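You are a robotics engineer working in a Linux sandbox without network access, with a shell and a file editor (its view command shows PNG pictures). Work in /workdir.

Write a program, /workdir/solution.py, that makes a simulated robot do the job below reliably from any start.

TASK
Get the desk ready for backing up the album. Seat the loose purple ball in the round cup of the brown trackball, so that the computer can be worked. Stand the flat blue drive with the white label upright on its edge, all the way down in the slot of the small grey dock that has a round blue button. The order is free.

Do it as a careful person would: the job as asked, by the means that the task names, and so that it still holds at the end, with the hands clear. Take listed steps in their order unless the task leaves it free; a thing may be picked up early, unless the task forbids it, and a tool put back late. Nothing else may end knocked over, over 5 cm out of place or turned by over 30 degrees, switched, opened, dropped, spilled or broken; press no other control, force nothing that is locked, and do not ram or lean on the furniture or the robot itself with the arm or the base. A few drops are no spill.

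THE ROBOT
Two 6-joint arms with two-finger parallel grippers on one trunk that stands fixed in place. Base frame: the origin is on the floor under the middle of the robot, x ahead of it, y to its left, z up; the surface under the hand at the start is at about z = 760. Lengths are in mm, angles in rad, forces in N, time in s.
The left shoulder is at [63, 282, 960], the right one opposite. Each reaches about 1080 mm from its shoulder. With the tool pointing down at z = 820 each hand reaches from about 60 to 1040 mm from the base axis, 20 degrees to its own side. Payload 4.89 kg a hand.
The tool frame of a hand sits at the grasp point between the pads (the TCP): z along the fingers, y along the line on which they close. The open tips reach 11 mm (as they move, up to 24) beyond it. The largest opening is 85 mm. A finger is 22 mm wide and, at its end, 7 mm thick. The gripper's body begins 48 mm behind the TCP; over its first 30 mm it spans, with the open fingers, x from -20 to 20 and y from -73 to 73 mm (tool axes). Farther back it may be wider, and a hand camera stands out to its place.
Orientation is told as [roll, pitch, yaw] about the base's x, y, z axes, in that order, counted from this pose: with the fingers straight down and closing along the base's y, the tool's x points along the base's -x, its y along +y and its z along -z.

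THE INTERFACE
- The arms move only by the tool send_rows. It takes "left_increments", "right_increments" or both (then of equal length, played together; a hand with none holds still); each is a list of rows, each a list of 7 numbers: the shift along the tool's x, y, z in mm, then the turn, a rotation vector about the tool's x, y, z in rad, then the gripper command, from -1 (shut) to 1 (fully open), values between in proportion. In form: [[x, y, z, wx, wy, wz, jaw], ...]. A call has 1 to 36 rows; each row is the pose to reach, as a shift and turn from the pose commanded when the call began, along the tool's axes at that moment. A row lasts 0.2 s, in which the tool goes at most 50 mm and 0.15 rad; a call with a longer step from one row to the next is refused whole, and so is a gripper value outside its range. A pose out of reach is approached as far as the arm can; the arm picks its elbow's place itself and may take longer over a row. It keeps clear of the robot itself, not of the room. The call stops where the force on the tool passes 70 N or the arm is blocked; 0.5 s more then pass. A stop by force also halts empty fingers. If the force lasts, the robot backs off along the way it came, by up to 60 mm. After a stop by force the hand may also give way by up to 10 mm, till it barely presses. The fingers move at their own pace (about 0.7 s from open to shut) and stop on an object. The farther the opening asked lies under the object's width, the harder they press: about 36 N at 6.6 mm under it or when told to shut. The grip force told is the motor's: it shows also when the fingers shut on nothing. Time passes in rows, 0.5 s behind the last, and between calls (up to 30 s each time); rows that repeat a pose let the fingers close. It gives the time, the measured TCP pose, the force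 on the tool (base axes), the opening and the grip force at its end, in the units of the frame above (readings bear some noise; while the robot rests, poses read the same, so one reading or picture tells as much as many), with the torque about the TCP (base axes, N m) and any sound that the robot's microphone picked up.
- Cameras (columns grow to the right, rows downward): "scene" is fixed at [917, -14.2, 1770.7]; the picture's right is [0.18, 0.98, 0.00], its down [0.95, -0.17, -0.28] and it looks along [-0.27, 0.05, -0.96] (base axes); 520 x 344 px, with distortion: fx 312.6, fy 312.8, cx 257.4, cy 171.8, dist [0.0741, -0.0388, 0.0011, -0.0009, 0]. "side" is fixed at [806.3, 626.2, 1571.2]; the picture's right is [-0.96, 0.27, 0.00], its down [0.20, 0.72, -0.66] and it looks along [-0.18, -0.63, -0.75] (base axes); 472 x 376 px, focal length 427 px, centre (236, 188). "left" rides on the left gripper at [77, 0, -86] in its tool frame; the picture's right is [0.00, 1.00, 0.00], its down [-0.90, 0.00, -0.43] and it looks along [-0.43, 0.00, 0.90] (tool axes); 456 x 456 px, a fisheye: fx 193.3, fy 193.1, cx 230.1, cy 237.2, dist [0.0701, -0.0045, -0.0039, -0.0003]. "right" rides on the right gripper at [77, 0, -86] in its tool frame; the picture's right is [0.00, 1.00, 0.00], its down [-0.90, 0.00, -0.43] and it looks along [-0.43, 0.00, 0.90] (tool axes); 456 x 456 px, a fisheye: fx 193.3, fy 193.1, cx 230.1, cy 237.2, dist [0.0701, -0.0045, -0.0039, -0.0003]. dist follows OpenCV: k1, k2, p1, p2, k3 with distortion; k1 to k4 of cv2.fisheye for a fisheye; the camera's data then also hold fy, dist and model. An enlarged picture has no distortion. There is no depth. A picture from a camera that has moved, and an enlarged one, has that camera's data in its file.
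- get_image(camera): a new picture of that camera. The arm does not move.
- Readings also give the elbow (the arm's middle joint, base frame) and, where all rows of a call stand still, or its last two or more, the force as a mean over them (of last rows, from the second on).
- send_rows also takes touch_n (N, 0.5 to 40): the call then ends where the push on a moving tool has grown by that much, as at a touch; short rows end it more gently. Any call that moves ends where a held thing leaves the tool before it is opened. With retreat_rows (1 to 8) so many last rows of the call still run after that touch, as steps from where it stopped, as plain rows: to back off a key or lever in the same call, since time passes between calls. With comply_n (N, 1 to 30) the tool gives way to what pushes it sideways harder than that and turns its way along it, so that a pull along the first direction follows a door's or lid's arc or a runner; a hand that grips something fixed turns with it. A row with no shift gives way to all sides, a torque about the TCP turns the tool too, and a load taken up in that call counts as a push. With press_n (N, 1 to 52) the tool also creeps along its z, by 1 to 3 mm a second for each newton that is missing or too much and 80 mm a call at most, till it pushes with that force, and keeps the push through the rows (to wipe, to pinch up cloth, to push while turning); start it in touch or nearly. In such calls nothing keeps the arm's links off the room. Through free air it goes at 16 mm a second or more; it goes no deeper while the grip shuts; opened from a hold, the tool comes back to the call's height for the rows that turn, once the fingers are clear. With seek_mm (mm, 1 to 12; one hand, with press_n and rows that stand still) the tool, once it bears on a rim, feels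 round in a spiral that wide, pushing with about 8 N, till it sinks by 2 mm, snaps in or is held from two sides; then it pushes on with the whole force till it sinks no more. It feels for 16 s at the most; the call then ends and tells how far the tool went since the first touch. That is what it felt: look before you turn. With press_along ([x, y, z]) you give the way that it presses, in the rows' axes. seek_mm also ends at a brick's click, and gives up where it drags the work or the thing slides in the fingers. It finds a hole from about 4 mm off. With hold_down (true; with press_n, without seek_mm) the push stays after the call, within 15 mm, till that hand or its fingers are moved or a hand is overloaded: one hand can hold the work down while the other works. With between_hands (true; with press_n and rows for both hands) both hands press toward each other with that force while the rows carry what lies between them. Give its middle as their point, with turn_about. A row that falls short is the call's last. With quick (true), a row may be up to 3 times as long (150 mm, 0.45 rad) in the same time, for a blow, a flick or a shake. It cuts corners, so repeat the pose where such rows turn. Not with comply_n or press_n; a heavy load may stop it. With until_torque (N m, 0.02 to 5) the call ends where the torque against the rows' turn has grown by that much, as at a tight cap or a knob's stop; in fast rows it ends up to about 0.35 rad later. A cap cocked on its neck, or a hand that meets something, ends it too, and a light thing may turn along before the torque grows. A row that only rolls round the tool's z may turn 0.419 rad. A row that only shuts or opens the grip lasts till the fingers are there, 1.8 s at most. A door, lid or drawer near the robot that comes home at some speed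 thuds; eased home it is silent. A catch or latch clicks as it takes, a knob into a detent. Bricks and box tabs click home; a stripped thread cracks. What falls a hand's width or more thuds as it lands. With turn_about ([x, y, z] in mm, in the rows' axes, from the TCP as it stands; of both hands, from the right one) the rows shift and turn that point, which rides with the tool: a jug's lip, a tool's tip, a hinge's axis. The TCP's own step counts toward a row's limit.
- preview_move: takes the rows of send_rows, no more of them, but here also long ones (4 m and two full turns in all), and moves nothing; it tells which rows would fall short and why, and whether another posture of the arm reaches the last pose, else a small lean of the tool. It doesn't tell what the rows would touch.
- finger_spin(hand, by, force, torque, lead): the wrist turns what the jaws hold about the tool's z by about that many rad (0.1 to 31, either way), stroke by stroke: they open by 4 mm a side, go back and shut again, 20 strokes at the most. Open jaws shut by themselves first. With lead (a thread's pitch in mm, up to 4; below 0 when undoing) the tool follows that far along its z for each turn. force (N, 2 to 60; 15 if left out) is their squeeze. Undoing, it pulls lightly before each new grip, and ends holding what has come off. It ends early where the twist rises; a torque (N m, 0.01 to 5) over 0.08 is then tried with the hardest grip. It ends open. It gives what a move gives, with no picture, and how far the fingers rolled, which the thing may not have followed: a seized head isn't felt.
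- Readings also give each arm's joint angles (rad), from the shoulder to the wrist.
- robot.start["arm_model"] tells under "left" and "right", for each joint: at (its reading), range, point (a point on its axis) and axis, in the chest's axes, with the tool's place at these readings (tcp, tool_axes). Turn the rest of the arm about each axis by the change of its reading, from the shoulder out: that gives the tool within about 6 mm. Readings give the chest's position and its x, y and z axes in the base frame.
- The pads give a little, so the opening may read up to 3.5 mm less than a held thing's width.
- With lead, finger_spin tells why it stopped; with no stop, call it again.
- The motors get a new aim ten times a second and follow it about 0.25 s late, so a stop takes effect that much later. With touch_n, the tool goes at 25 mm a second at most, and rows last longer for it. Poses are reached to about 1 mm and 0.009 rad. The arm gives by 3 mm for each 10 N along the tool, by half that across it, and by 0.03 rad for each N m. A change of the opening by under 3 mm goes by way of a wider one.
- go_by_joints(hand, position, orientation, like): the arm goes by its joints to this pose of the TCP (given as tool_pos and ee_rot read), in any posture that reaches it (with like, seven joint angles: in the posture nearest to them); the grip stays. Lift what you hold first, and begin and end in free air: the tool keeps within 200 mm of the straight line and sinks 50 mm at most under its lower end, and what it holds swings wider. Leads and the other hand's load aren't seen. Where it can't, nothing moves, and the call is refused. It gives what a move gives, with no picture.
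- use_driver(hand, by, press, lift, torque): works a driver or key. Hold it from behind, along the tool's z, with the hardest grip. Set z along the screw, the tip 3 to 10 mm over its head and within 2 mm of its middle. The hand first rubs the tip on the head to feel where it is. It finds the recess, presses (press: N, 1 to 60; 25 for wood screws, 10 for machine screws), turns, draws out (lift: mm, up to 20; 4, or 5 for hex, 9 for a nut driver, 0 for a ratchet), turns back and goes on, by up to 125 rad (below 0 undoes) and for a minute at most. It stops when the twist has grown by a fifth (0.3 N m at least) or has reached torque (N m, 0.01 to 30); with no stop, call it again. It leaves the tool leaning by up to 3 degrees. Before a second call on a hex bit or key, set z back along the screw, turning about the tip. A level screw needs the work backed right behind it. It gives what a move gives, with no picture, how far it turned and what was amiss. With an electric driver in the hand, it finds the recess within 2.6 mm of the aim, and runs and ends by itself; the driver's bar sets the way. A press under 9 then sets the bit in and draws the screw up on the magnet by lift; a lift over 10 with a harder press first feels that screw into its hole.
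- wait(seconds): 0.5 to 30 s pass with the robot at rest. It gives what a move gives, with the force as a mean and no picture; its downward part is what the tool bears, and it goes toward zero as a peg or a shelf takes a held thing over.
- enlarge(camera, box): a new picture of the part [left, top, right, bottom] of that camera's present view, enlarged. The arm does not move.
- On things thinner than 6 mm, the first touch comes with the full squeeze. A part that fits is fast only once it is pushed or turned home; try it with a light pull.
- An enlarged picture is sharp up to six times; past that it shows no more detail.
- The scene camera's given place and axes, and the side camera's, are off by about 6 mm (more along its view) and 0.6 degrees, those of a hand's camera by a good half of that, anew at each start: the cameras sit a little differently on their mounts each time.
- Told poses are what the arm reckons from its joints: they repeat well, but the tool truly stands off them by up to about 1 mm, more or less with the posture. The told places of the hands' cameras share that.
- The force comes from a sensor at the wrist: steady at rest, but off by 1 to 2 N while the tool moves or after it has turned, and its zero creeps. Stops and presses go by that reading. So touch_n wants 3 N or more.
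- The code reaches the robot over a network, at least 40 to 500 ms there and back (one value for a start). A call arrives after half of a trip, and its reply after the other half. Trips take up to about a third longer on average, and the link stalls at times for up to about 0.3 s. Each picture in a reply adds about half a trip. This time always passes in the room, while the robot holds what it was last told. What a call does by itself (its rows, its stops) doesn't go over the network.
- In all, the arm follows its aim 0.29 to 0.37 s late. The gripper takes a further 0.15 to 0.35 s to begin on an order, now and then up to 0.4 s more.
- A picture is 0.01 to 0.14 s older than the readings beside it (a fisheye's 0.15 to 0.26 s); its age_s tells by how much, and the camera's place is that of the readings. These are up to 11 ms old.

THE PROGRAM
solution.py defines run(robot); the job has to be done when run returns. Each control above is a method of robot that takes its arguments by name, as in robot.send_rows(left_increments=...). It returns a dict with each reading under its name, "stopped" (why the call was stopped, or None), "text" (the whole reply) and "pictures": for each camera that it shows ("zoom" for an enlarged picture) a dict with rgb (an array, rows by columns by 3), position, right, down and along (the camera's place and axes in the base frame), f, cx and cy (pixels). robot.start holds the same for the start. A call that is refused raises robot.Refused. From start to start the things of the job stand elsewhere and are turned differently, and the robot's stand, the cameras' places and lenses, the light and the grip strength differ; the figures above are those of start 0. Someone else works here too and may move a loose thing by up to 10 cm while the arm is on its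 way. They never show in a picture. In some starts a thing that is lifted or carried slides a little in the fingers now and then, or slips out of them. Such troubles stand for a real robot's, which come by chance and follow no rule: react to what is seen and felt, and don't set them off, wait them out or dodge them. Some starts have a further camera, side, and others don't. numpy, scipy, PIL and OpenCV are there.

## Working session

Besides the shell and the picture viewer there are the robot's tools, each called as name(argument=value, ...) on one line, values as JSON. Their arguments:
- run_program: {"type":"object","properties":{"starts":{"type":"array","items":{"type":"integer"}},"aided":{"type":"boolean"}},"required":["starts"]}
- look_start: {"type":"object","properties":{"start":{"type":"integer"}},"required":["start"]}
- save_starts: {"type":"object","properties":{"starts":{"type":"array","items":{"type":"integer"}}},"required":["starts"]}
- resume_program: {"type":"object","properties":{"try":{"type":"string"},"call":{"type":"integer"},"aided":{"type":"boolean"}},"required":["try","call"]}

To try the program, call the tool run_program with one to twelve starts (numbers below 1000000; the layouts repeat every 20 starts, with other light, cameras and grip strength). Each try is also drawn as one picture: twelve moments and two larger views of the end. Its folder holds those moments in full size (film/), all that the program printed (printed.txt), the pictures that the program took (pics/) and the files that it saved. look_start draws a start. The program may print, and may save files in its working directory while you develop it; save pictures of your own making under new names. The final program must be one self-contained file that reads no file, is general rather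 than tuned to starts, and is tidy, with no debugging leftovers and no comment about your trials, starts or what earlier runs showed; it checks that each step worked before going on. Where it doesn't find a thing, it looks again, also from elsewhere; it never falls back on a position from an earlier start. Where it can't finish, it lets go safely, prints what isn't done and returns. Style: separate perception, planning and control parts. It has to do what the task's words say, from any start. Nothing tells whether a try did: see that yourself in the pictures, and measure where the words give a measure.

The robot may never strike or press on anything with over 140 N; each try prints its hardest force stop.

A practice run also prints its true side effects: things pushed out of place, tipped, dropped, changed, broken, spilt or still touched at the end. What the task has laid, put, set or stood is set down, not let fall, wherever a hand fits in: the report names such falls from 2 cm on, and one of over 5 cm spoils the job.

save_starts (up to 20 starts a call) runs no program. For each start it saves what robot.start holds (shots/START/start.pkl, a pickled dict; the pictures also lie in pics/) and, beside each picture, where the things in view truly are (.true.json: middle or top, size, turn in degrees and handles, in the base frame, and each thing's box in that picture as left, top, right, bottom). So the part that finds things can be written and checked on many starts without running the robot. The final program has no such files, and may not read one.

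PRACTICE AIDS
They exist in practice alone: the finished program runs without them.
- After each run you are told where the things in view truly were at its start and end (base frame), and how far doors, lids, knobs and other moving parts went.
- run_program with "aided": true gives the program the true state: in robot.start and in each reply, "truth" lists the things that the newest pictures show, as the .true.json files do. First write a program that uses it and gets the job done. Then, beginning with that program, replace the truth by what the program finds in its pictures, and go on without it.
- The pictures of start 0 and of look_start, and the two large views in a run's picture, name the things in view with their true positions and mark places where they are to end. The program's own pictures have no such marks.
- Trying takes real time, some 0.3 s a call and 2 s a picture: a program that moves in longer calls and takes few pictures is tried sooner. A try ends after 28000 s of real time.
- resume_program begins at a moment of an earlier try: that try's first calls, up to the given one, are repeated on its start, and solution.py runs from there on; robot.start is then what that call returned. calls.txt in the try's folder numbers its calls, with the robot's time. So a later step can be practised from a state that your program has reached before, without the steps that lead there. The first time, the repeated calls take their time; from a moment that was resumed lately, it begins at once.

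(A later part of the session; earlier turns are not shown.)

run_program(starts=[110,111,112,113,114,115,116,117,118,119])

```text
start 110: the program ran to its end; ended at 301 s after 94 calls; force stops 0; side effects: none; picture: runs/019_start110/film.png
truly, at the start (base frame, mm): trackball ball middle [567.0, 365.0, 787.0], turned -12.0 degrees; trackball cup top [903.0, 305.0, 768.0], turned -90.0 degrees; backup drive middle [986.0, 65.0, 765.0], turned -94.0 degrees; drive dock bay top [916.0, -160.0, 773.0], turned -90.0 degrees; tape play key middle [558.0, -172.0, 810.0], slid to -0.0 (shut 0.0, open 3.0); tape stop key middle [558.0, -216.0, 810.0], slid to -0.0 (shut 0.0, open 3.0); tape rewind key middle [558.0, -128.0, 810.0], slid to -0.0 (shut 0.0, open 3.0); tape eject key middle [601.0, -224.0, 815.0], turned to -0.0 degrees (shut 0.0, open 12.0); cassette lid middle [652.0, -172.0, 815.0], turned to 0.3 degrees (shut 0.0, open 100.0); cassette player middle [662.0, -172.0, 787.0], turned -90.0 degrees; cassette middle [590.0, 20.0, 766.0], turned -83.0 degrees; cassette middle [710.0, 10.0, 766.0], turned -102.0 degrees; main click button middle [857.0, 333.0, 776.0], slid to -0.0 (shut 0.0, open 1.0); menu click button middle [860.0, 271.0, 776.0], slid to -0.0 (shut 0.0, open 1.0)
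truly, at the end (base frame, mm): trackball ball middle [903.0, 305.0, 795.0], turned -20.0 degrees; trackball cup top [903.0, 305.0, 768.0], turned -90.0 degrees; backup drive middle [916.0, -160.0, 823.0], turned -90.0 degrees; drive dock bay top [916.0, -160.0, 773.0], turned -90.0 degrees; tape stop key middle [558.0, -216.0, 810.0], slid to -0.0 (shut 0.0, open 3.0); tape play key middle [558.0, -172.0, 810.0], slid to -0.0 (shut 0.0, open 3.0); tape eject key middle [601.0, -224.0, 815.0], turned to -0.0 degrees (shut 0.0, open 12.0); tape rewind key middle [558.0, -128.0, 810.0], slid to -0.0 (shut 0.0, open 3.0); cassette lid middle [652.0, -172.0, 815.0], turned to 0.3 degrees (shut 0.0, open 100.0); cassette player middle [662.0, -172.0, 787.0], turned -90.0 degrees
truly, parts that move: tape play key slides from 0 (shut) to 3 (open) mm: -0 at the start, -0 to -0 on the way, -0 at the end; tape stop key slides from 0 (shut) to 3 (open) mm: -0 at the start, -0 to -0 on the way, -0 at the end; tape rewind key slides from 0 (shut) to 3 (open) mm: -0 at the start, -0 to -0 on the way, -0 at the end; tape eject key turns from 0 (shut) to 12 (open) degrees: -0 at the start, -0 to -0 on the way, -0 at the end; cassette lid turns from 0 (shut) to 100 (open) degrees: 0.3 at the start, 0.3 to 0.3 on the way, 0.3 at the end; main click button slides from 0 (shut) to 1 (open) mm: -0 at the start, -0 to -0 on the way, -0 at the end; menu click button slides from 0 (shut) to 1 (open) mm: -0 at the start, -0 to -0 on the way, -0 at the end; highest c key turns from 0 (shut) to 3 (open) degrees: -0 at the start, -0 to -0 on the way, -0 at the end
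Done: the ball is in the cup and the drive stands in the dock.

start 111: the program ran to its end; ended at 201 s after 78 calls; force stops 0; side effects: none; picture: runs/019_start111/film.png
truly, at the start (base frame, mm): trackball ball middle [570.0, 369.0, 787.0], turned -76.0 degrees; trackball cup top [853.0, 255.0, 768.0], turned -90.0 degrees; backup drive middle [853.0, -51.0, 765.0], turned 59.0 degrees; drive dock bay top [866.0, -210.0, 773.0], turned -90.0 degrees; cassette lid middle [602.0, -222.0, 815.0], turned to 0.3 degrees (shut 0.0, open 100.0); tape eject key middle [551.0, -274.0, 815.0], turned to -0.0 degrees (shut 0.0, open 12.0); tape play key middle [508.0, -222.0, 810.0], slid to -0.0 (shut 0.0, open 3.0); tape rewind key middle [508.0, -178.0, 810.0], slid to -0.0 (shut 0.0, open 3.0); tape stop key middle [508.0, -266.0, 810.0], slid to -0.0 (shut 0.0, open 3.0); cassette player middle [612.0, -222.0, 787.0], turned -90.0 degrees; main click button middle [807.0, 283.0, 776.0], slid to -0.0 (shut 0.0, open 1.0); copy button middle [824.0, -182.0, 808.0], slid to -0.0 (shut 0.0, open 2.0); cassette middle [660.0, -40.0, 766.0], turned -102.0 degrees; cassette middle [540.0, -30.0, 766.0], turned -83.0 degrees; menu click button middle [810.0, 221.0, 776.0], slid to -0.0 (shut 0.0, open 1.0); drive dock middle [850.0, -210.0, 783.0], turned -90.0 degrees
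truly, at the end (base frame, mm): trackball ball middle [853.0, 255.0, 795.0], turned -87.0 degrees; trackball cup top [853.0, 255.0, 768.0], turned -90.0 degrees; backup drive middle [867.0, -210.0, 823.0], turned -90.0 degrees; drive dock bay top [866.0, -210.0, 773.0], turned -90.0 degrees; tape stop key middle [508.0, -266.0, 810.0], slid to -0.0 (shut 0.0, open 3.0); tape play key middle [508.0, -222.0, 810.0], slid to -0.0 (shut 0.0, open 3.0); tape eject key middle [551.0, -274.0, 815.0], turned to -0.0 degrees (shut 0.0, open 12.0); tape rewind key middle [508.0, -178.0, 810.0], slid to -0.0 (shut 0.0, open 3.0); cassette lid middle [602.0, -222.0, 815.0], turned to 0.3 degrees (shut 0.0, open 100.0); cassette player middle [612.0, -222.0, 787.0], turned -90.0 degrees; cassette middle [540.0, -30.0, 766.0], turned -83.0 degrees
truly, parts that move: cassette lid turns from 0 (shut) to 100 (open) degrees: 0.3 at the start, 0.3 to 0.3 on the way, 0.3 at the end; tape eject key turns from 0 (shut) to 12 (open) degrees: -0 at the start, -0 to -0 on the way, -0 at the end; tape play key slides from 0 (shut) to 3 (open) mm: -0 at the start, -0 to -0 on the way, -0 at the end; tape rewind key slides from 0 (shut) to 3 (open) mm: -0 at the start, -0 to -0 on the way, -0 at the end; tape stop key slides from 0 (shut) to 3 (open) mm: -0 at the start, -0 to -0 on the way, -0 at the end; main click button slides from 0 (shut) to 1 (open) mm: -0 at the start, -0 to -0 on the way, -0 at the end; copy button slides from 0 (shut) to 2 (open) mm: -0 at the start, -0 to -0 on the way, -0 at the end; menu click button slides from 0 (shut) to 1 (open) mm: -0 at the start, -0 to -0 on the way, -0 at the end
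Done: the ball is in the cup and the drive stands in the dock.

start 112: the program ran to its end; ended at 328 s after 117 calls; force stops 0; side effects: none; picture: runs/019_start112/film.png
truly, at the start (base frame, mm): trackball ball middle [633.0, 184.0, 787.0], turned -64.0 degrees; trackball cup top [853.0, 205.0, 768.0], turned -90.0 degrees; backup drive middle [934.0, -9.0, 765.0], turned -130.0 degrees; drive dock bay top [866.0, -260.0, 773.0], turned -90.0 degrees; cassette lid middle [602.0, -272.0, 815.0], turned to 0.3 degrees (shut 0.0, open 100.0); tape eject key middle [551.0, -324.0, 815.0], turned to -0.0 degrees (shut 0.0, open 12.0); main click button middle [807.0, 233.0, 776.0], slid to -0.0 (shut 0.0, open 1.0); cassette player middle [612.0, -272.0, 787.0], turned -90.0 degrees; menu click button middle [810.0, 171.0, 776.0], slid to -0.0 (shut 0.0, open 1.0); tape play key middle [508.0, -272.0, 810.0], slid to -0.0 (shut 0.0, open 3.0); tape stop key middle [508.0, -316.0, 810.0], slid to -0.0 (shut 0.0, open 3.0); tape rewind key middle [508.0, -228.0, 810.0], slid to -0.0 (shut 0.0, open 3.0); copy button middle [824.0, -232.0, 808.0], slid to -0.0 (shut 0.0, open 2.0); trackball middle [848.0, 202.0, 776.0], turned -88.0 degrees; drive dock middle [850.0, -260.0, 783.0], turned -90.0 degrees; trackpad click plate middle [886.0, 365.0, 768.0], slid to -0.0 (shut 0.0, open 1.0)
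truly, at the end (base frame, mm): trackball ball middle [853.0, 205.0, 795.0], turned -61.0 degrees; trackball cup top [853.0, 205.0, 768.0], turned -90.0 degrees; backup drive middle [866.0, -260.0, 823.0], turned -90.0 degrees; drive dock bay top [866.0, -260.0, 773.0], turned -90.0 degrees; tape play key middle [508.0, -272.0, 810.0], slid to -0.0 (shut 0.0, open 3.0); tape stop key middle [508.0, -316.0, 810.0], slid to -0.0 (shut 0.0, open 3.0); tape rewind key middle [508.0, -228.0, 810.0], slid to -0.0 (shut 0.0, open 3.0); tape eject key middle [551.0, -324.0, 815.0], turned to -0.0 degrees (shut 0.0, open 12.0); cassette lid middle [602.0, -272.0, 815.0], turned to 0.3 degrees (shut 0.0, open 100.0); cassette player middle [612.0, -272.0, 787.0], turned -90.0 degrees; cassette middle [540.0, -80.0, 766.0], turned -83.0 degrees; cassette middle [660.0, -90.0, 766.0], turned -102.0 degrees
truly, parts that move: cassette lid turns from 0 (shut) to 100 (open) degrees: 0.3 at the start, 0.3 to 0.3 on the way, 0.3 at the end; tape eject key turns from 0 (shut) to 12 (open) degrees: -0 at the start, -0 to -0 on the way, -0 at the end; main click button slides from 0 (shut) to 1 (open) mm: -0 at the start, -0 to -0 on the way, -0 at the end; menu click button slides from 0 (shut) to 1 (open) mm: -0 at the start, -0 to -0 on the way, -0 at the end; tape play key slides from 0 (shut) to 3 (open) mm: -0 at the start, -0 to -0 on the way, -0 at the end; tape stop key slides from 0 (shut) to 3 (open) mm: -0 at the start, -0 to -0 on the way, -0 at the end; tape rewind key slides from 0 (shut) to 3 (open) mm: -0 at the start, -0 to -0 on the way, -0 at the end; copy button slides from 0 (shut) to 2 (open) mm: -0 at the start, -0 to -0 on the way, -0 at the end
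Setback: the fingers shut to 0 mm instead of 70 mm.
Done: the ball is in the cup and the drive stands in the dock.

start 113: the program ran to its end; ended at 263 s after 93 calls; force stops 0; side effects: none; picture: runs/019_start113/film.png
truly, at the start (base frame, mm): trackball ball middle [512.0, 360.0, 787.0], turned -15.0 degrees; trackball cup top [853.0, 255.0, 768.0], turned -90.0 degrees; backup drive middle [985.0, -109.0, 765.0], turned 159.0 degrees; drive dock bay top [866.0, -210.0, 773.0], turned -90.0 degrees; tape rewind key middle [508.0, -178.0, 810.0], slid to -0.0 (shut 0.0, open 3.0); tape play key middle [508.0, -222.0, 810.0], slid to -0.0 (shut 0.0, open 3.0); cassette lid middle [602.0, -222.0, 815.0], turned to 0.3 degrees (shut 0.0, open 100.0); tape eject key middle [551.0, -274.0, 815.0], turned to -0.0 degrees (shut 0.0, open 12.0); tape stop key middle [508.0, -266.0, 810.0], slid to -0.0 (shut 0.0, open 3.0); cassette player middle [612.0, -222.0, 787.0], turned -90.0 degrees; cassette middle [540.0, -30.0, 766.0], turned -83.0 degrees; cassette middle [660.0, -40.0, 766.0], turned -102.0 degrees; main click button middle [807.0, 283.0, 776.0], slid to -0.0 (shut 0.0, open 1.0); keypad enter key middle [838.0, 513.0, 767.0], slid to -0.0 (shut 0.0, open 1.0); keypad tab key middle [856.0, 513.0, 767.0], slid to -0.0 (shut 0.0, open 1.0); trackpad click plate middle [886.0, 415.0, 768.0], slid to -0.0 (shut 0.0, open 1.0)
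truly, at the end (base frame, mm): trackball ball middle [853.0, 256.0, 795.0], turned -27.0 degrees; trackball cup top [853.0, 255.0, 768.0], turned -90.0 degrees; backup drive middle [866.0, -211.0, 823.0], turned -89.0 degrees; drive dock bay top [866.0, -210.0, 773.0], turned -90.0 degrees; tape stop key middle [508.0, -266.0, 810.0], slid to -0.0 (shut 0.0, open 3.0); tape play key middle [508.0, -222.0, 810.0], slid to -0.0 (shut 0.0, open 3.0); tape eject key middle [551.0, -274.0, 815.0], turned to -0.0 degrees (shut 0.0, open 12.0); tape rewind key middle [508.0, -178.0, 810.0], slid to -0.0 (shut 0.0, open 3.0); cassette lid middle [602.0, -222.0, 815.0], turned to 0.3 degrees (shut 0.0, open 100.0); cassette player middle [612.0, -222.0, 787.0], turned -90.0 degrees; cassette middle [540.0, -30.0, 766.0], turned -83.0 degrees
truly, parts that move: tape rewind key slides from 0 (shut) to 3 (open) mm: -0 at the start, -0 to -0 on the way, -0 at the end; tape play key slides from 0 (shut) to 3 (open) mm: -0 at the start, -0 to -0 on the way, -0 at the end; cassette lid turns from 0 (shut) to 100 (open) degrees: 0.3 at the start, 0.3 to 0.3 on the way, 0.3 at the end; tape eject key turns from 0 (shut) to 12 (open) degrees: -0 at the start, -0 to -0 on the way, -0 at the end; tape stop key slides from 0 (shut) to 3 (open) mm: -0 at the start, -0 to -0 on the way, -0 at the end; main click button slides from 0 (shut) to 1 (open) mm: -0 at the start, -0 to -0 on the way, -0 at the end; keypad enter key slides from 0 (shut) to 1 (open) mm: -0 at the start, -0 to -0 on the way, -0 at the end; keypad tab key slides from 0 (shut) to 1 (open) mm: -0 at the start, -0 to -0 on the way, -0 at the end
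Done: the ball is in the cup and the drive stands in the dock.

start 114: the program ran to its end; ended at 246 s after 92 calls; force stops 0; side effects: none; picture: runs/019_start114/film.png
truly, at the start (base frame, mm): trackball ball middle [578.0, 298.0, 787.0], turned 11.0 degrees; trackball cup top [803.0, 205.0, 768.0], turned -90.0 degrees; backup drive middle [944.0, 11.0, 765.0], turned -12.0 degrees; drive dock bay top [816.0, -260.0, 773.0], turned -90.0 degrees; tape rewind key middle [458.0, -228.0, 810.0], slid to -0.0 (shut 0.0, open 3.0); cassette lid middle [552.0, -272.0, 815.0], turned to 0.3 degrees (shut 0.0, open 100.0); cassette middle [490.0, -80.0, 766.0], turned -83.0 degrees; cassette middle [610.0, -90.0, 766.0], turned -102.0 degrees; tape play key middle [458.0, -272.0, 810.0], slid to -0.0 (shut 0.0, open 3.0); cassette player middle [562.0, -272.0, 787.0], turned -90.0 degrees; tape eject key middle [501.0, -324.0, 815.0], turned to -0.0 degrees (shut 0.0, open 12.0); tape stop key middle [458.0, -316.0, 810.0], slid to -0.0 (shut 0.0, open 3.0); main click button middle [757.0, 233.0, 776.0], slid to -0.0 (shut 0.0, open 1.0); copy button middle [774.0, -232.0, 808.0], slid to -0.0 (shut 0.0, open 2.0); menu click button middle [760.0, 171.0, 776.0], slid to -0.0 (shut 0.0, open 1.0); drive dock middle [800.0, -260.0, 783.0], turned -90.0 degrees
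truly, at the end (base frame, mm): trackball ball middle [803.0, 205.0, 795.0], turned 3.0 degrees; trackball cup top [803.0, 205.0, 768.0], turned -90.0 degrees; backup drive middle [816.0, -261.0, 823.0], turned -90.0 degrees; drive dock bay top [816.0, -260.0, 773.0], turned -90.0 degrees; tape play key middle [458.0, -272.0, 810.0], slid to -0.0 (shut 0.0, open 3.0); tape stop key middle [458.0, -316.0, 810.0], slid to -0.0 (shut 0.0, open 3.0); tape rewind key middle [458.0, -228.0, 810.0], slid to -0.0 (shut 0.0, open 3.0); tape eject key middle [501.0, -324.0, 815.0], turned to -0.0 degrees (shut 0.0, open 12.0); cassette lid middle [552.0, -272.0, 815.0], turned to 0.3 degrees (shut 0.0, open 100.0); cassette player middle [562.0, -272.0, 787.0], turned -90.0 degrees; cassette middle [490.0, -80.0, 766.0], turned -83.0 degrees; cassette middle [610.0, -90.0, 766.0], turned -102.0 degrees
truly, parts that move: tape rewind key slides from 0 (shut) to 3 (open) mm: -0 at the start, -0 to -0 on the way, -0 at the end; cassette lid turns from 0 (shut) to 100 (open) degrees: 0.3 at the start, 0.3 to 0.3 on the way, 0.3 at the end; tape play key slides from 0 (shut) to 3 (open) mm: -0 at the start, -0 to -0 on the way, -0 at the end; tape eject key turns from 0 (shut) to 12 (open) degrees: -0 at the start, -0 to -0 on the way, -0 at the end; tape stop key slides from 0 (shut) to 3 (open) mm: -0 at the start, -0 to -0 on the way, -0 at the end; main click button slides from 0 (shut) to 1 (open) mm: -0 at the start, -0 to -0 on the way, -0 at the end; copy button slides from 0 (shut) to 2 (open) mm: -0 at the start, -0 to -0 on the way, -0 at the end; menu click button slides from 0 (shut) to 1 (open) mm: -0 at the start, -0 to -0 on the way, -0 at the end
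Done: the ball is in the cup and the drive stands in the dock.

start 115: the program ran to its end; ended at 268 s after 99 calls; force stops 0; side effects: none; picture: runs/019_start115/film.png
truly, at the start (base frame, mm): trackball ball middle [543.0, 244.0, 787.0], turned 142.0 degrees; trackball cup top [803.0, 255.0, 768.0], turned -90.0 degrees; backup drive middle [752.0, 19.0, 765.0], turned 167.0 degrees; drive dock bay top [816.0, -210.0, 773.0], turned -90.0 degrees; cassette lid middle [552.0, -222.0, 815.0], turned to 0.3 degrees (shut 0.0, open 100.0); tape eject key middle [501.0, -274.0, 815.0], turned to -0.0 degrees (shut 0.0, open 12.0); cassette player middle [562.0, -222.0, 787.0], turned -90.0 degrees; copy button middle [774.0, -182.0, 808.0], slid to -0.0 (shut 0.0, open 2.0); tape play key middle [458.0, -222.0, 810.0], slid to -0.0 (shut 0.0, open 3.0); tape stop key middle [458.0, -266.0, 810.0], slid to -0.0 (shut 0.0, open 3.0); tape rewind key middle [458.0, -178.0, 810.0], slid to -0.0 (shut 0.0, open 3.0); drive dock middle [800.0, -210.0, 783.0], turned -90.0 degrees; player lead middle [803.0, -297.0, 766.0]; cassette middle [610.0, -40.0, 766.0], turned -102.0 degrees; main click button middle [757.0, 283.0, 776.0], slid to -0.0 (shut 0.0, open 1.0); menu click button middle [760.0, 221.0, 776.0], slid to -0.0 (shut 0.0, open 1.0)
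truly, at the end (base frame, mm): trackball ball middle [803.0, 255.0, 795.0], turned 145.0 degrees; trackball cup top [803.0, 255.0, 768.0], turned -90.0 degrees; backup drive middle [816.0, -211.0, 823.0], turned -90.0 degrees; drive dock bay top [816.0, -210.0, 773.0], turned -90.0 degrees; tape stop key middle [458.0, -266.0, 810.0], slid to -0.0 (shut 0.0, open 3.0); tape play key middle [458.0, -222.0, 810.0], slid to -0.0 (shut 0.0, open 3.0); tape eject key middle [501.0, -274.0, 815.0], turned to -0.0 degrees (shut 0.0, open 12.0); tape rewind key middle [458.0, -178.0, 810.0], slid to -0.0 (shut 0.0, open 3.0); cassette lid middle [552.0, -222.0, 815.0], turned to 0.3 degrees (shut 0.0, open 100.0); cassette player middle [562.0, -222.0, 787.0], turned -90.0 degrees; cassette middle [490.0, -30.0, 766.0], turned -83.0 degrees; cassette middle [610.0, -40.0, 766.0], turned -102.0 degrees
truly, parts that move: cassette lid turns from 0 (shut) to 100 (open) degrees: 0.3 at the start, 0.3 to 0.3 on the way, 0.3 at the end; tape eject key turns from 0 (shut) to 12 (open) degrees: -0 at the start, -0 to -0 on the way, -0 at the end; copy button slides from 0 (shut) to 2 (open) mm: -0 at the start, -0 to -0 on the way, -0 at the end; tape play key slides from 0 (shut) to 3 (open) mm: -0 at the start, -0 to -0 on the way, -0 at the end; tape stop key slides from 0 (shut) to 3 (open) mm: -0 at the start, -0 to -0 on the way, -0 at the end; tape rewind key slides from 0 (shut) to 3 (open) mm: -0 at the start, -0 to -0 on the way, -0 at the end; main click button slides from 0 (shut) to 1 (open) mm: -0 at the start, -0 to -0 on the way, -0 at the end; menu click button slides from 0 (shut) to 1 (open) mm: -0 at the start, -0 to -0 on the way, -0 at the end
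Done: the ball is in the cup and the drive stands in the dock.

start 116: the program ran to its end; ended at 248 s after 97 calls; force stops 0; side effects: none; picture: runs/019_start116/film.png
truly, at the start (base frame, mm): trackball ball middle [701.0, 416.0, 787.0], turned -148.0 degrees; trackball cup top [803.0, 255.0, 768.0], turned -90.0 degrees; backup drive middle [863.0, 6.0, 765.0], turned 108.0 degrees; drive dock bay top [816.0, -210.0, 773.0], turned -90.0 degrees; cassette lid middle [552.0, -222.0, 815.0], turned to 0.3 degrees (shut 0.0, open 100.0); tape rewind key middle [458.0, -178.0, 810.0], slid to -0.0 (shut 0.0, open 3.0); tape play key middle [458.0, -222.0, 810.0], slid to -0.0 (shut 0.0, open 3.0); tape eject key middle [501.0, -274.0, 815.0], turned to -0.0 degrees (shut 0.0, open 12.0); cassette player middle [562.0, -222.0, 787.0], turned -90.0 degrees; tape stop key middle [458.0, -266.0, 810.0], slid to -0.0 (shut 0.0, open 3.0); cassette middle [610.0, -40.0, 766.0], turned -102.0 degrees; cassette middle [490.0, -30.0, 766.0], turned -83.0 degrees; main click button middle [757.0, 283.0, 776.0], slid to -0.0 (shut 0.0, open 1.0); menu click button middle [760.0, 221.0, 776.0], slid to -0.0 (shut 0.0, open 1.0); copy button middle [774.0, -182.0, 808.0], slid to -0.0 (shut 0.0, open 2.0); trackball middle [798.0, 252.0, 776.0], turned -88.0 degrees
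truly, at the end (base frame, mm): trackball ball middle [803.0, 255.0, 795.0], turned -164.0 degrees; trackball cup top [803.0, 255.0, 768.0], turned -90.0 degrees; backup drive middle [816.0, -210.0, 823.0], turned -90.0 degrees; drive dock bay top [816.0, -210.0, 773.0], turned -90.0 degrees; tape stop key middle [458.0, -266.0, 810.0], slid to -0.0 (shut 0.0, open 3.0); tape play key middle [458.0, -222.0, 810.0], slid to -0.0 (shut 0.0, open 3.0); tape eject key middle [501.0, -274.0, 815.0], turned to -0.0 degrees (shut 0.0, open 12.0); tape rewind key middle [458.0, -178.0, 810.0], slid to -0.0 (shut 0.0, open 3.0); cassette lid middle [552.0, -222.0, 815.0], turned to 0.3 degrees (shut 0.0, open 100.0); cassette player middle [562.0, -222.0, 787.0], turned -90.0 degrees; cassette middle [490.0, -30.0, 766.0], turned -83.0 degrees; cassette middle [610.0, -40.0, 766.0], turned -102.0 degrees
truly, parts that move: cassette lid turns from 0 (shut) to 100 (open) degrees: 0.3 at the start, 0.3 to 0.3 on the way, 0.3 at the end; tape rewind key slides from 0 (shut) to 3 (open) mm: -0 at the start, -0 to -0 on the way, -0 at the end; tape play key slides from 0 (shut) to 3 (open) mm: -0 at the start, -0 to -0 on the way, -0 at the end; tape eject key turns from 0 (shut) to 12 (open) degrees: -0 at the start, -0 to -0 on the way, -0 at the end; tape stop key slides from 0 (shut) to 3 (open) mm: -0 at the start, -0 to -0 on the way, -0 at the end; main click button slides from 0 (shut) to 1 (open) mm: -0 at the start, -0 to -0 on the way, -0 at the end; menu click button slides from 0 (shut) to 1 (open) mm: -0 at the start, -0 to -0 on the way, -0 at the end; copy button slides from 0 (shut) to 2 (open) mm: -0 at the start, -0 to -0 on the way, -0 at the end
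Done: the ball is in the cup and the drive stands in the dock.

start 117: the program ran to its end; ended at 247 s after 94 calls; force stops 0; side effects: none; picture: runs/019_start117/film.png
truly, at the start (base frame, mm): trackball ball middle [605.0, 301.0, 787.0], turned -54.0 degrees; trackball cup top [803.0, 255.0, 768.0], turned -90.0 degrees; backup drive middle [961.0, -135.0, 765.0], turned -36.0 degrees; drive dock bay top [816.0, -210.0, 773.0], turned -90.0 degrees; cassette lid middle [552.0, -222.0, 815.0], turned to 0.3 degrees (shut 0.0, open 100.0); tape eject key middle [501.0, -274.0, 815.0], turned to -0.0 degrees (shut 0.0, open 12.0); cassette player middle [562.0, -222.0, 787.0], turned -90.0 degrees; tape stop key middle [458.0, -266.0, 810.0], slid to -0.0 (shut 0.0, open 3.0); tape play key middle [458.0, -222.0, 810.0], slid to -0.0 (shut 0.0, open 3.0); drive dock middle [800.0, -210.0, 783.0], turned -90.0 degrees; tape rewind key middle [458.0, -178.0, 810.0], slid to -0.0 (shut 0.0, open 3.0); player lead middle [803.0, -297.0, 766.0]; menu click button middle [760.0, 221.0, 776.0], slid to -0.0 (shut 0.0, open 1.0); main click button middle [757.0, 283.0, 776.0], slid to -0.0 (shut 0.0, open 1.0); cassette middle [610.0, -40.0, 766.0], turned -102.0 degrees; dock lead middle [895.0, -247.0, 767.0]
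truly, at the end (base frame, mm): trackball ball middle [803.0, 255.0, 795.0], turned -57.0 degrees; trackball cup top [803.0, 255.0, 768.0], turned -90.0 degrees; backup drive middle [816.0, -210.0, 823.0], turned -91.0 degrees; drive dock bay top [816.0, -210.0, 773.0], turned -90.0 degrees; tape stop key middle [458.0, -266.0, 810.0], slid to -0.0 (shut 0.0, open 3.0); tape play key middle [458.0, -222.0, 810.0], slid to -0.0 (shut 0.0, open 3.0); tape eject key middle [501.0, -274.0, 815.0], turned to -0.0 degrees (shut 0.0, open 12.0); tape rewind key middle [458.0, -178.0, 810.0], slid to -0.0 (shut 0.0, open 3.0); cassette lid middle [552.0, -222.0, 815.0], turned to 0.3 degrees (shut 0.0, open 100.0); cassette player middle [562.0, -222.0, 787.0], turned -90.0 degrees; cassette middle [490.0, -30.0, 766.0], turned -83.0 degrees; cassette middle [610.0, -40.0, 766.0], turned -102.0 degrees
truly, parts that move: cassette lid turns from 0 (shut) to 100 (open) degrees: 0.3 at the start, 0.3 to 0.3 on the way, 0.3 at the end; tape eject key turns from 0 (shut) to 12 (open) degrees: -0 at the start, -0 to -0 on the way, -0 at the end; tape stop key slides from 0 (shut) to 3 (open) mm: -0 at the start, -0 to -0 on the way, -0 at the end; tape play key slides from 0 (shut) to 3 (open) mm: -0 at the start, -0 to -0 on the way, -0 at the end; tape rewind key slides from 0 (shut) to 3 (open) mm: -0 at the start, -0 to -0 on the way, -0 at the end; menu click button slides from 0 (shut) to 1 (open) mm: -0 at the start, -0 to -0 on the way, -0 at the end; main click button slides from 0 (shut) to 1 (open) mm: -0 at the start, -0 to -0 on the way, -0 at the end; highest c key turns from 0 (shut) to 3 (open) degrees: -0 at the start, -0 to -0 on the way, -0 at the end
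Done: the ball is in the cup and the drive stands in the dock.

start 118: the program ran to its end; ended at 271 s after 95 calls; force stops 0; side effects: none; picture: runs/019_start118/film.png
truly, at the start (base frame, mm): trackball ball middle [599.0, 391.0, 787.0], turned 157.0 degrees; trackball cup top [853.0, 255.0, 768.0], turned -90.0 degrees; backup drive middle [973.0, -53.0, 765.0], turned 153.0 degrees; drive dock bay top [866.0, -210.0, 773.0], turned -90.0 degrees; tape rewind key middle [508.0, -178.0, 810.0], slid to -0.0 (shut 0.0, open 3.0); cassette lid middle [602.0, -222.0, 815.0], turned to 0.3 degrees (shut 0.0, open 100.0); tape play key middle [508.0, -222.0, 810.0], slid to -0.0 (shut 0.0, open 3.0); tape eject key middle [551.0, -274.0, 815.0], turned to -0.0 degrees (shut 0.0, open 12.0); tape stop key middle [508.0, -266.0, 810.0], slid to -0.0 (shut 0.0, open 3.0); cassette player middle [612.0, -222.0, 787.0], turned -90.0 degrees; cassette middle [540.0, -30.0, 766.0], turned -83.0 degrees; cassette middle [660.0, -40.0, 766.0], turned -102.0 degrees; main click button middle [807.0, 283.0, 776.0], slid to -0.0 (shut 0.0, open 1.0); menu click button middle [810.0, 221.0, 776.0], slid to -0.0 (shut 0.0, open 1.0); copy button middle [824.0, -182.0, 808.0], slid to -0.0 (shut 0.0, open 2.0); trackball middle [848.0, 252.0, 776.0], turned -88.0 degrees
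truly, at the end (base frame, mm): trackball ball middle [853.0, 255.0, 795.0], turned 143.0 degrees; trackball cup top [853.0, 255.0, 768.0], turned -90.0 degrees; backup drive middle [866.0, -210.0, 823.0], turned -90.0 degrees; drive dock bay top [866.0, -210.0, 773.0], turned -90.0 degrees; tape stop key middle [508.0, -266.0, 810.0], slid to -0.0 (shut 0.0, open 3.0); tape play key middle [508.0, -222.0, 810.0], slid to -0.0 (shut 0.0, open 3.0); tape eject key middle [551.0, -274.0, 815.0], turned to -0.0 degrees (shut 0.0, open 12.0); tape rewind key middle [508.0, -178.0, 810.0], slid to -0.0 (shut 0.0, open 3.0); cassette lid middle [602.0, -222.0, 815.0], turned to 0.3 degrees (shut 0.0, open 100.0); cassette player middle [612.0, -222.0, 787.0], turned -90.0 degrees; cassette middle [540.0, -30.0, 766.0], turned -83.0 degrees
truly, parts that move: tape rewind key slides from 0 (shut) to 3 (open) mm: -0 at the start, -0 to -0 on the way, -0 at the end; cassette lid turns from 0 (shut) to 100 (open) degrees: 0.3 at the start, 0.3 to 0.3 on the way, 0.3 at the end; tape play key slides from 0 (shut) to 3 (open) mm: -0 at the start, -0 to -0 on the way, -0 at the end; tape eject key turns from 0 (shut) to 12 (open) degrees: -0 at the start, -0 to -0 on the way, -0 at the end; tape stop key slides from 0 (shut) to 3 (open) mm: -0 at the start, -0 to -0 on the way, -0 at the end; main click button slides from 0 (shut) to 1 (open) mm: -0 at the start, -0 to -0 on the way, -0 at the end; menu click button slides from 0 (shut) to 1 (open) mm: -0 at the start, -0 to -0 on the way, -0 at the end; copy button slides from 0 (shut) to 2 (open) mm: -0 at the start, -0 to -0 on the way, -0 at the end
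Done: the ball is in the cup and the drive stands in the dock.

start 119: the program ran to its end; ended at 286 s after 98 calls; force stops 0; side effects: none; picture: runs/019_start119/film.png
truly, at the start (base frame, mm): trackball ball middle [711.0, 396.0, 787.0], turned -119.0 degrees; trackball cup top [853.0, 255.0, 768.0], turned -90.0 degrees; backup drive middle [783.0, 38.0, 765.0], turned 125.0 degrees; drive dock bay top [866.0, -210.0, 773.0], turned -90.0 degrees; cassette lid middle [602.0, -222.0, 815.0], turned to 0.3 degrees (shut 0.0, open 100.0); cassette player middle [612.0, -222.0, 787.0], turned -90.0 degrees; tape eject key middle [551.0, -274.0, 815.0], turned to -0.0 degrees (shut 0.0, open 12.0); tape rewind key middle [508.0, -178.0, 810.0], slid to -0.0 (shut 0.0, open 3.0); tape play key middle [508.0, -222.0, 810.0], slid to -0.0 (shut 0.0, open 3.0); copy button middle [824.0, -182.0, 808.0], slid to -0.0 (shut 0.0, open 2.0); tape stop key middle [508.0, -266.0, 810.0], slid to -0.0 (shut 0.0, open 3.0); cassette middle [660.0, -40.0, 766.0], turned -102.0 degrees; drive dock middle [850.0, -210.0, 783.0], turned -90.0 degrees; cassette middle [540.0, -30.0, 766.0], turned -83.0 degrees; player lead middle [853.0, -297.0, 766.0]; main click button middle [807.0, 283.0, 776.0], slid to -0.0 (shut 0.0, open 1.0)
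truly, at the end (base frame, mm): trackball ball middle [853.0, 255.0, 795.0], turned -130.0 degrees; trackball cup top [853.0, 255.0, 768.0], turned -90.0 degrees; backup drive middle [866.0, -210.0, 823.0], turned -89.0 degrees; drive dock bay top [866.0, -210.0, 773.0], turned -90.0 degrees; tape stop key middle [508.0, -266.0, 810.0], slid to -0.0 (shut 0.0, open 3.0); tape play key middle [508.0, -222.0, 810.0], slid to -0.0 (shut 0.0, open 3.0); tape eject key middle [551.0, -274.0, 815.0], turned to -0.0 degrees (shut 0.0, open 12.0); tape rewind key middle [508.0, -178.0, 810.0], slid to -0.0 (shut 0.0, open 3.0); cassette lid middle [602.0, -222.0, 815.0], turned to 0.3 degrees (shut 0.0, open 100.0); cassette player middle [612.0, -222.0, 787.0], turned -90.0 degrees; cassette middle [540.0, -30.0, 766.0], turned -83.0 degrees
truly, parts that move: cassette lid turns from 0 (shut) to 100 (open) degrees: 0.3 at the start, 0.3 to 0.3 on the way, 0.3 at the end; tape eject key turns from 0 (shut) to 12 (open) degrees: -0 at the start, -0 to -0 on the way, -0 at the end; tape rewind key slides from 0 (shut) to 3 (open) mm: -0 at the start, -0 to -0 on the way, -0 at the end; tape play key slides from 0 (shut) to 3 (open) mm: -0 at the start, -0 to -0 on the way, -0 at the end; copy button slides from 0 (shut) to 2 (open) mm: -0 at the start, -0 to -0 on the way, -0 at the end; tape stop key slides from 0 (shut) to 3 (open) mm: -0 at the start, -0 to -0 on the way, -0 at the end; main click button slides from 0 (shut) to 1 (open) mm: -0 at the start, -0 to -0 on the way, -0 at the end; menu click button slides from 0 (shut) to 1 (open) mm: -0 at the start, -0 to -0 on the way, -0 at the end
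Done: the ball is in the cup and the drive stands in the dock.
```

```bash
cd /workdir && cmp solution.py dev/final_v1.py && echo same && wc -l solution.py && python3 -m py_compile solution.py && echo compiles && grep -n "open(\|pickle\|truth\|note(" solution.py; ls runs | tail -25; for s in 100 102 103 104 105 106 108 112; do echo "== $s"; cat runs/01[89]_start$s/printed.txt | head -40; done
```

```text
same
1421 solution.py
compiles
016_start11
016_start43
016_start46
017_start13
017_start48
018_start100
018_start101
018_start102
018_start103
018_start104
018_start105
018_start106
018_start107
018_start108
018_start109
019_start110
019_start111
019_start112
019_start113
019_start114
019_start115
019_start116
019_start117
019_start118
019_start119
== 100
Setback: something is in the fingers' way to the drive.
Done: the ball is in the cup and the drive stands in the dock.
== 102
Setback: what the right hand held has slipped out.
Done: the ball is in the cup and the drive stands in the dock.
== 103
Setback: something is in the fingers' way to the drive.
Done: the ball is in the cup and the drive stands in the dock.
== 104
Setback: what the right hand held has slipped out.
Setback: the fingers shut to 0 mm instead of 70 mm.
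Done: the ball is in the cup and the drive stands in the dock.
== 105
Setback: something is in the fingers' way to the drive.
Setback: what the right hand held has slipped out.
Done: the ball is in the cup and the drive stands in the dock.
== 106
Setback: what the left hand held has slipped out.
Setback: what the right hand held has slipped out.
Done: the ball is in the cup and the drive stands in the dock.
== 108
Setback: what the left hand held has slipped out.
Done: the ball is in the cup and the drive stands in the dock.
== 112
Setback: the fingers shut to 0 mm instead of 70 mm.
Done: the ball is in the cup and the drive stands in the dock.
```

View /workdir/runs/019_start112/film.png

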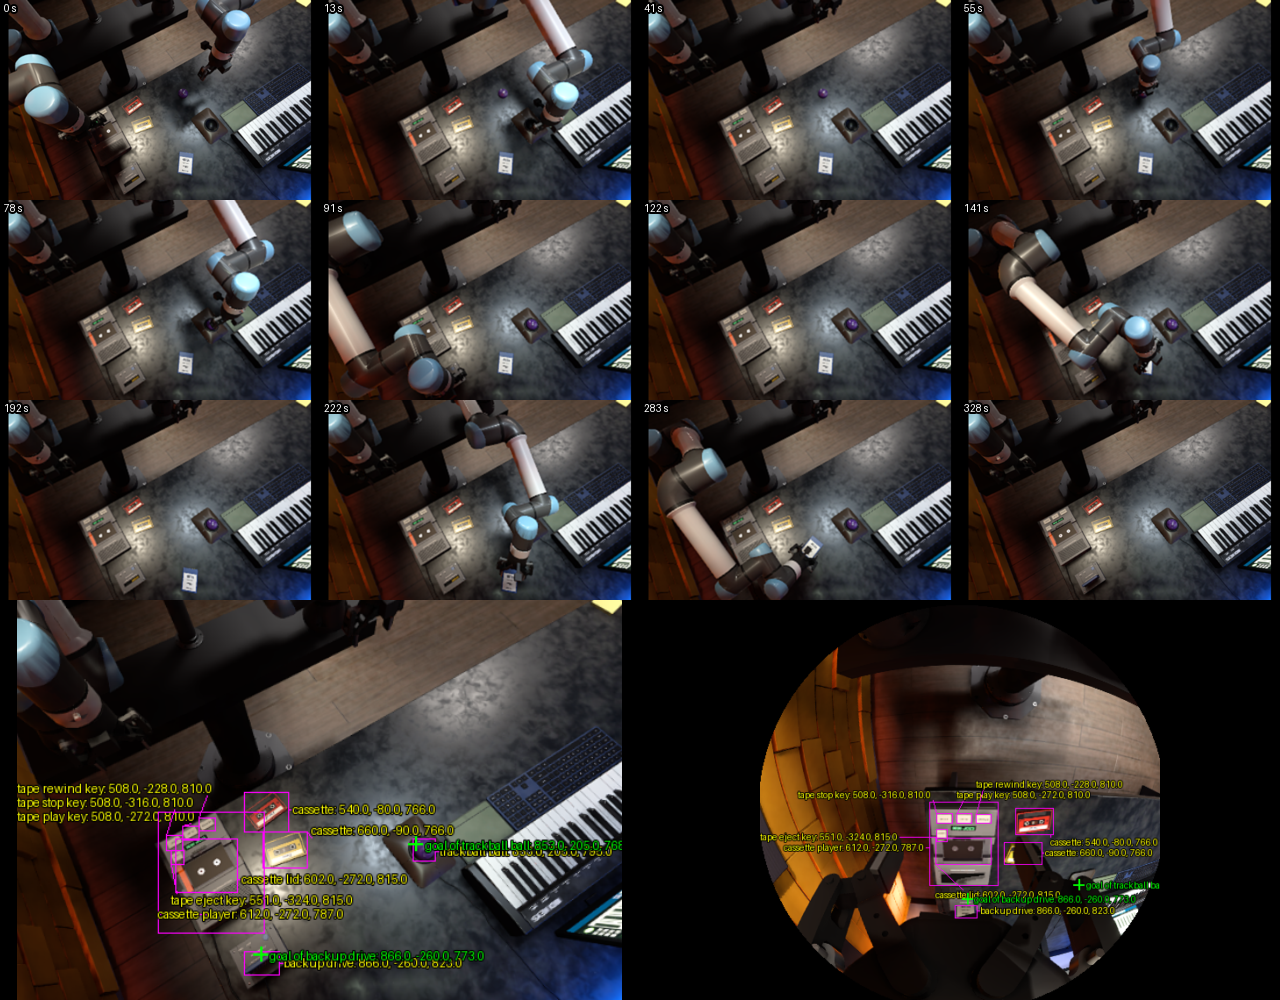

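View /workdir/runs/018_start106/film.png

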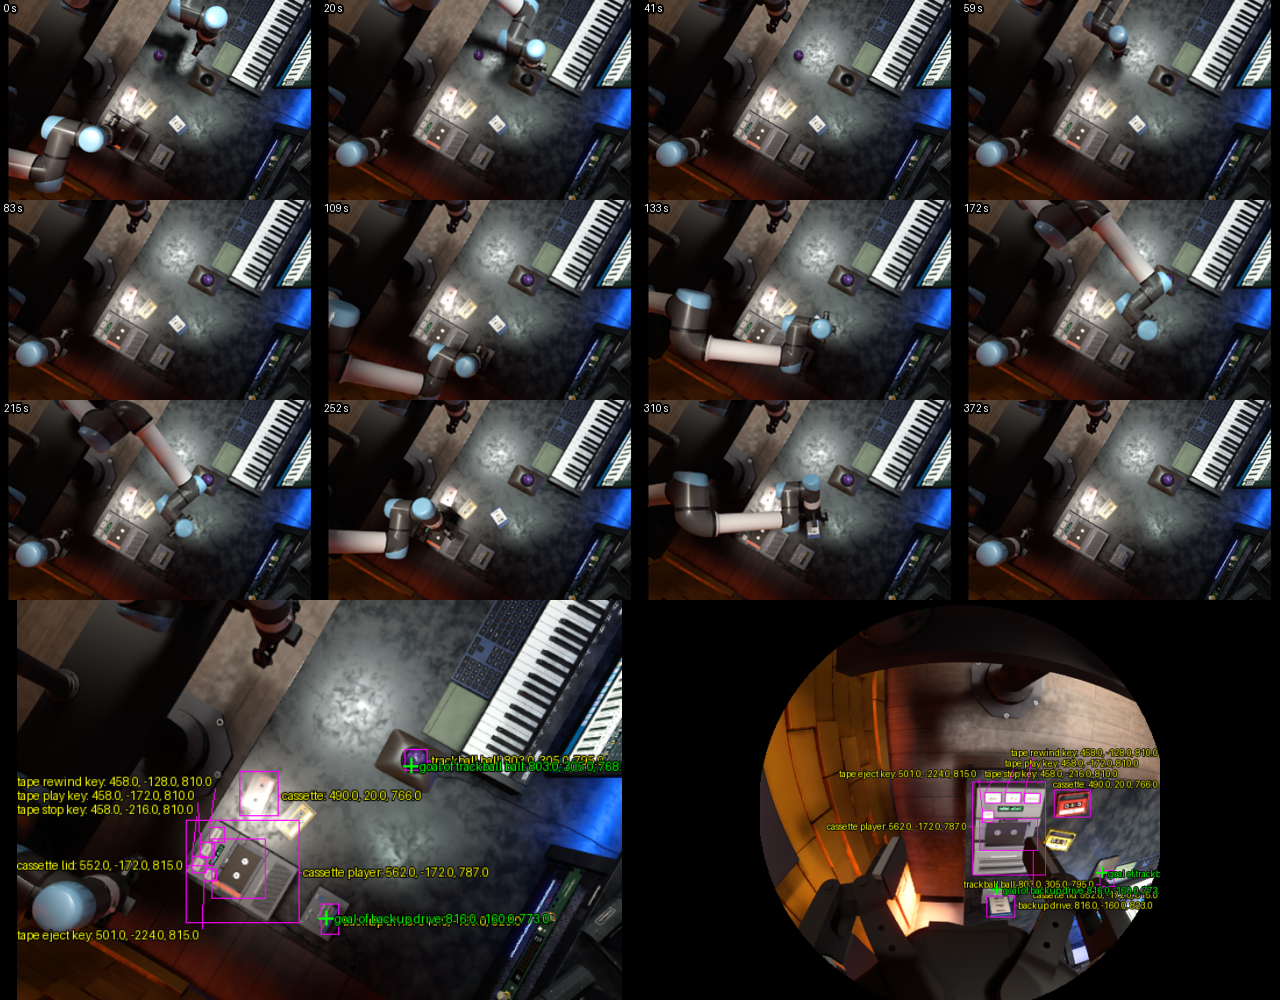

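View /workdir/runs/018_start108/film.png

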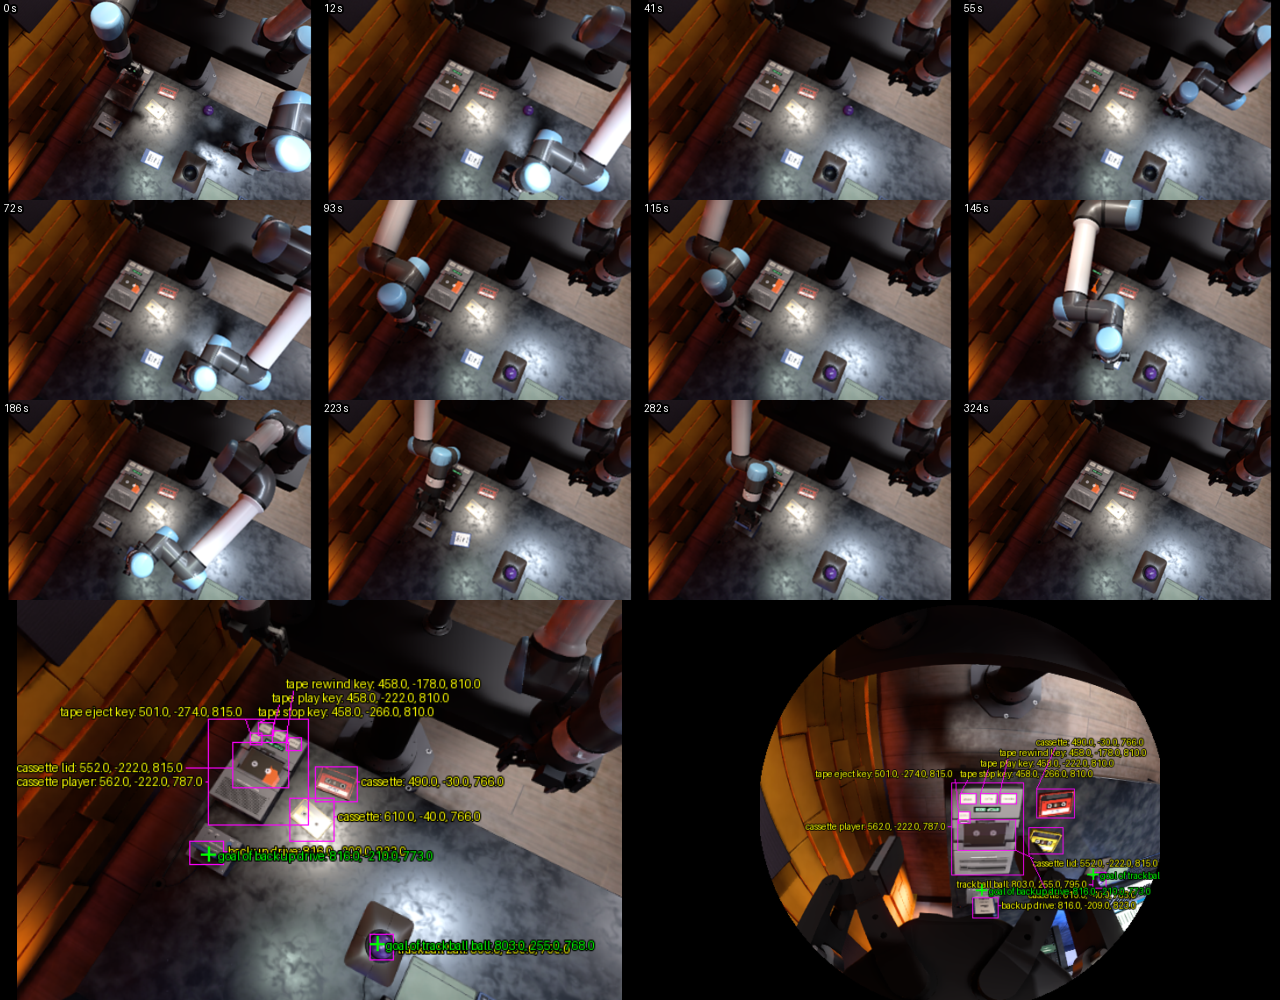

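```bash
cd /workdir && ls runs/018_start106; for s in 102 104 105 106 108; do echo "== $s"; wc -l runs/018_start$s/calls.txt; grep -n -i "left the\|leaves\|slip\|thud\|held\|drop" runs/018_start$s/calls.txt | cut -c1-260; done; head -5 runs/018_start106/calls.txt | cut -c1-300
```

```text
calls.txt
film
film.png
pics
printed.txt
solution.py
== 102
115 runs/018_start102/calls.txt
== 104
138 runs/018_start104/calls.txt
== 105
124 runs/018_start105/calls.txt
== 106
137 runs/018_start106/calls.txt
== 108
119 runs/018_start108/calls.txt
1 3.4 s send_rows
2 6.5 s send_rows
3 6.6 s get_image
4 12.2 s send_rows
5 12.3 s enlarge
```

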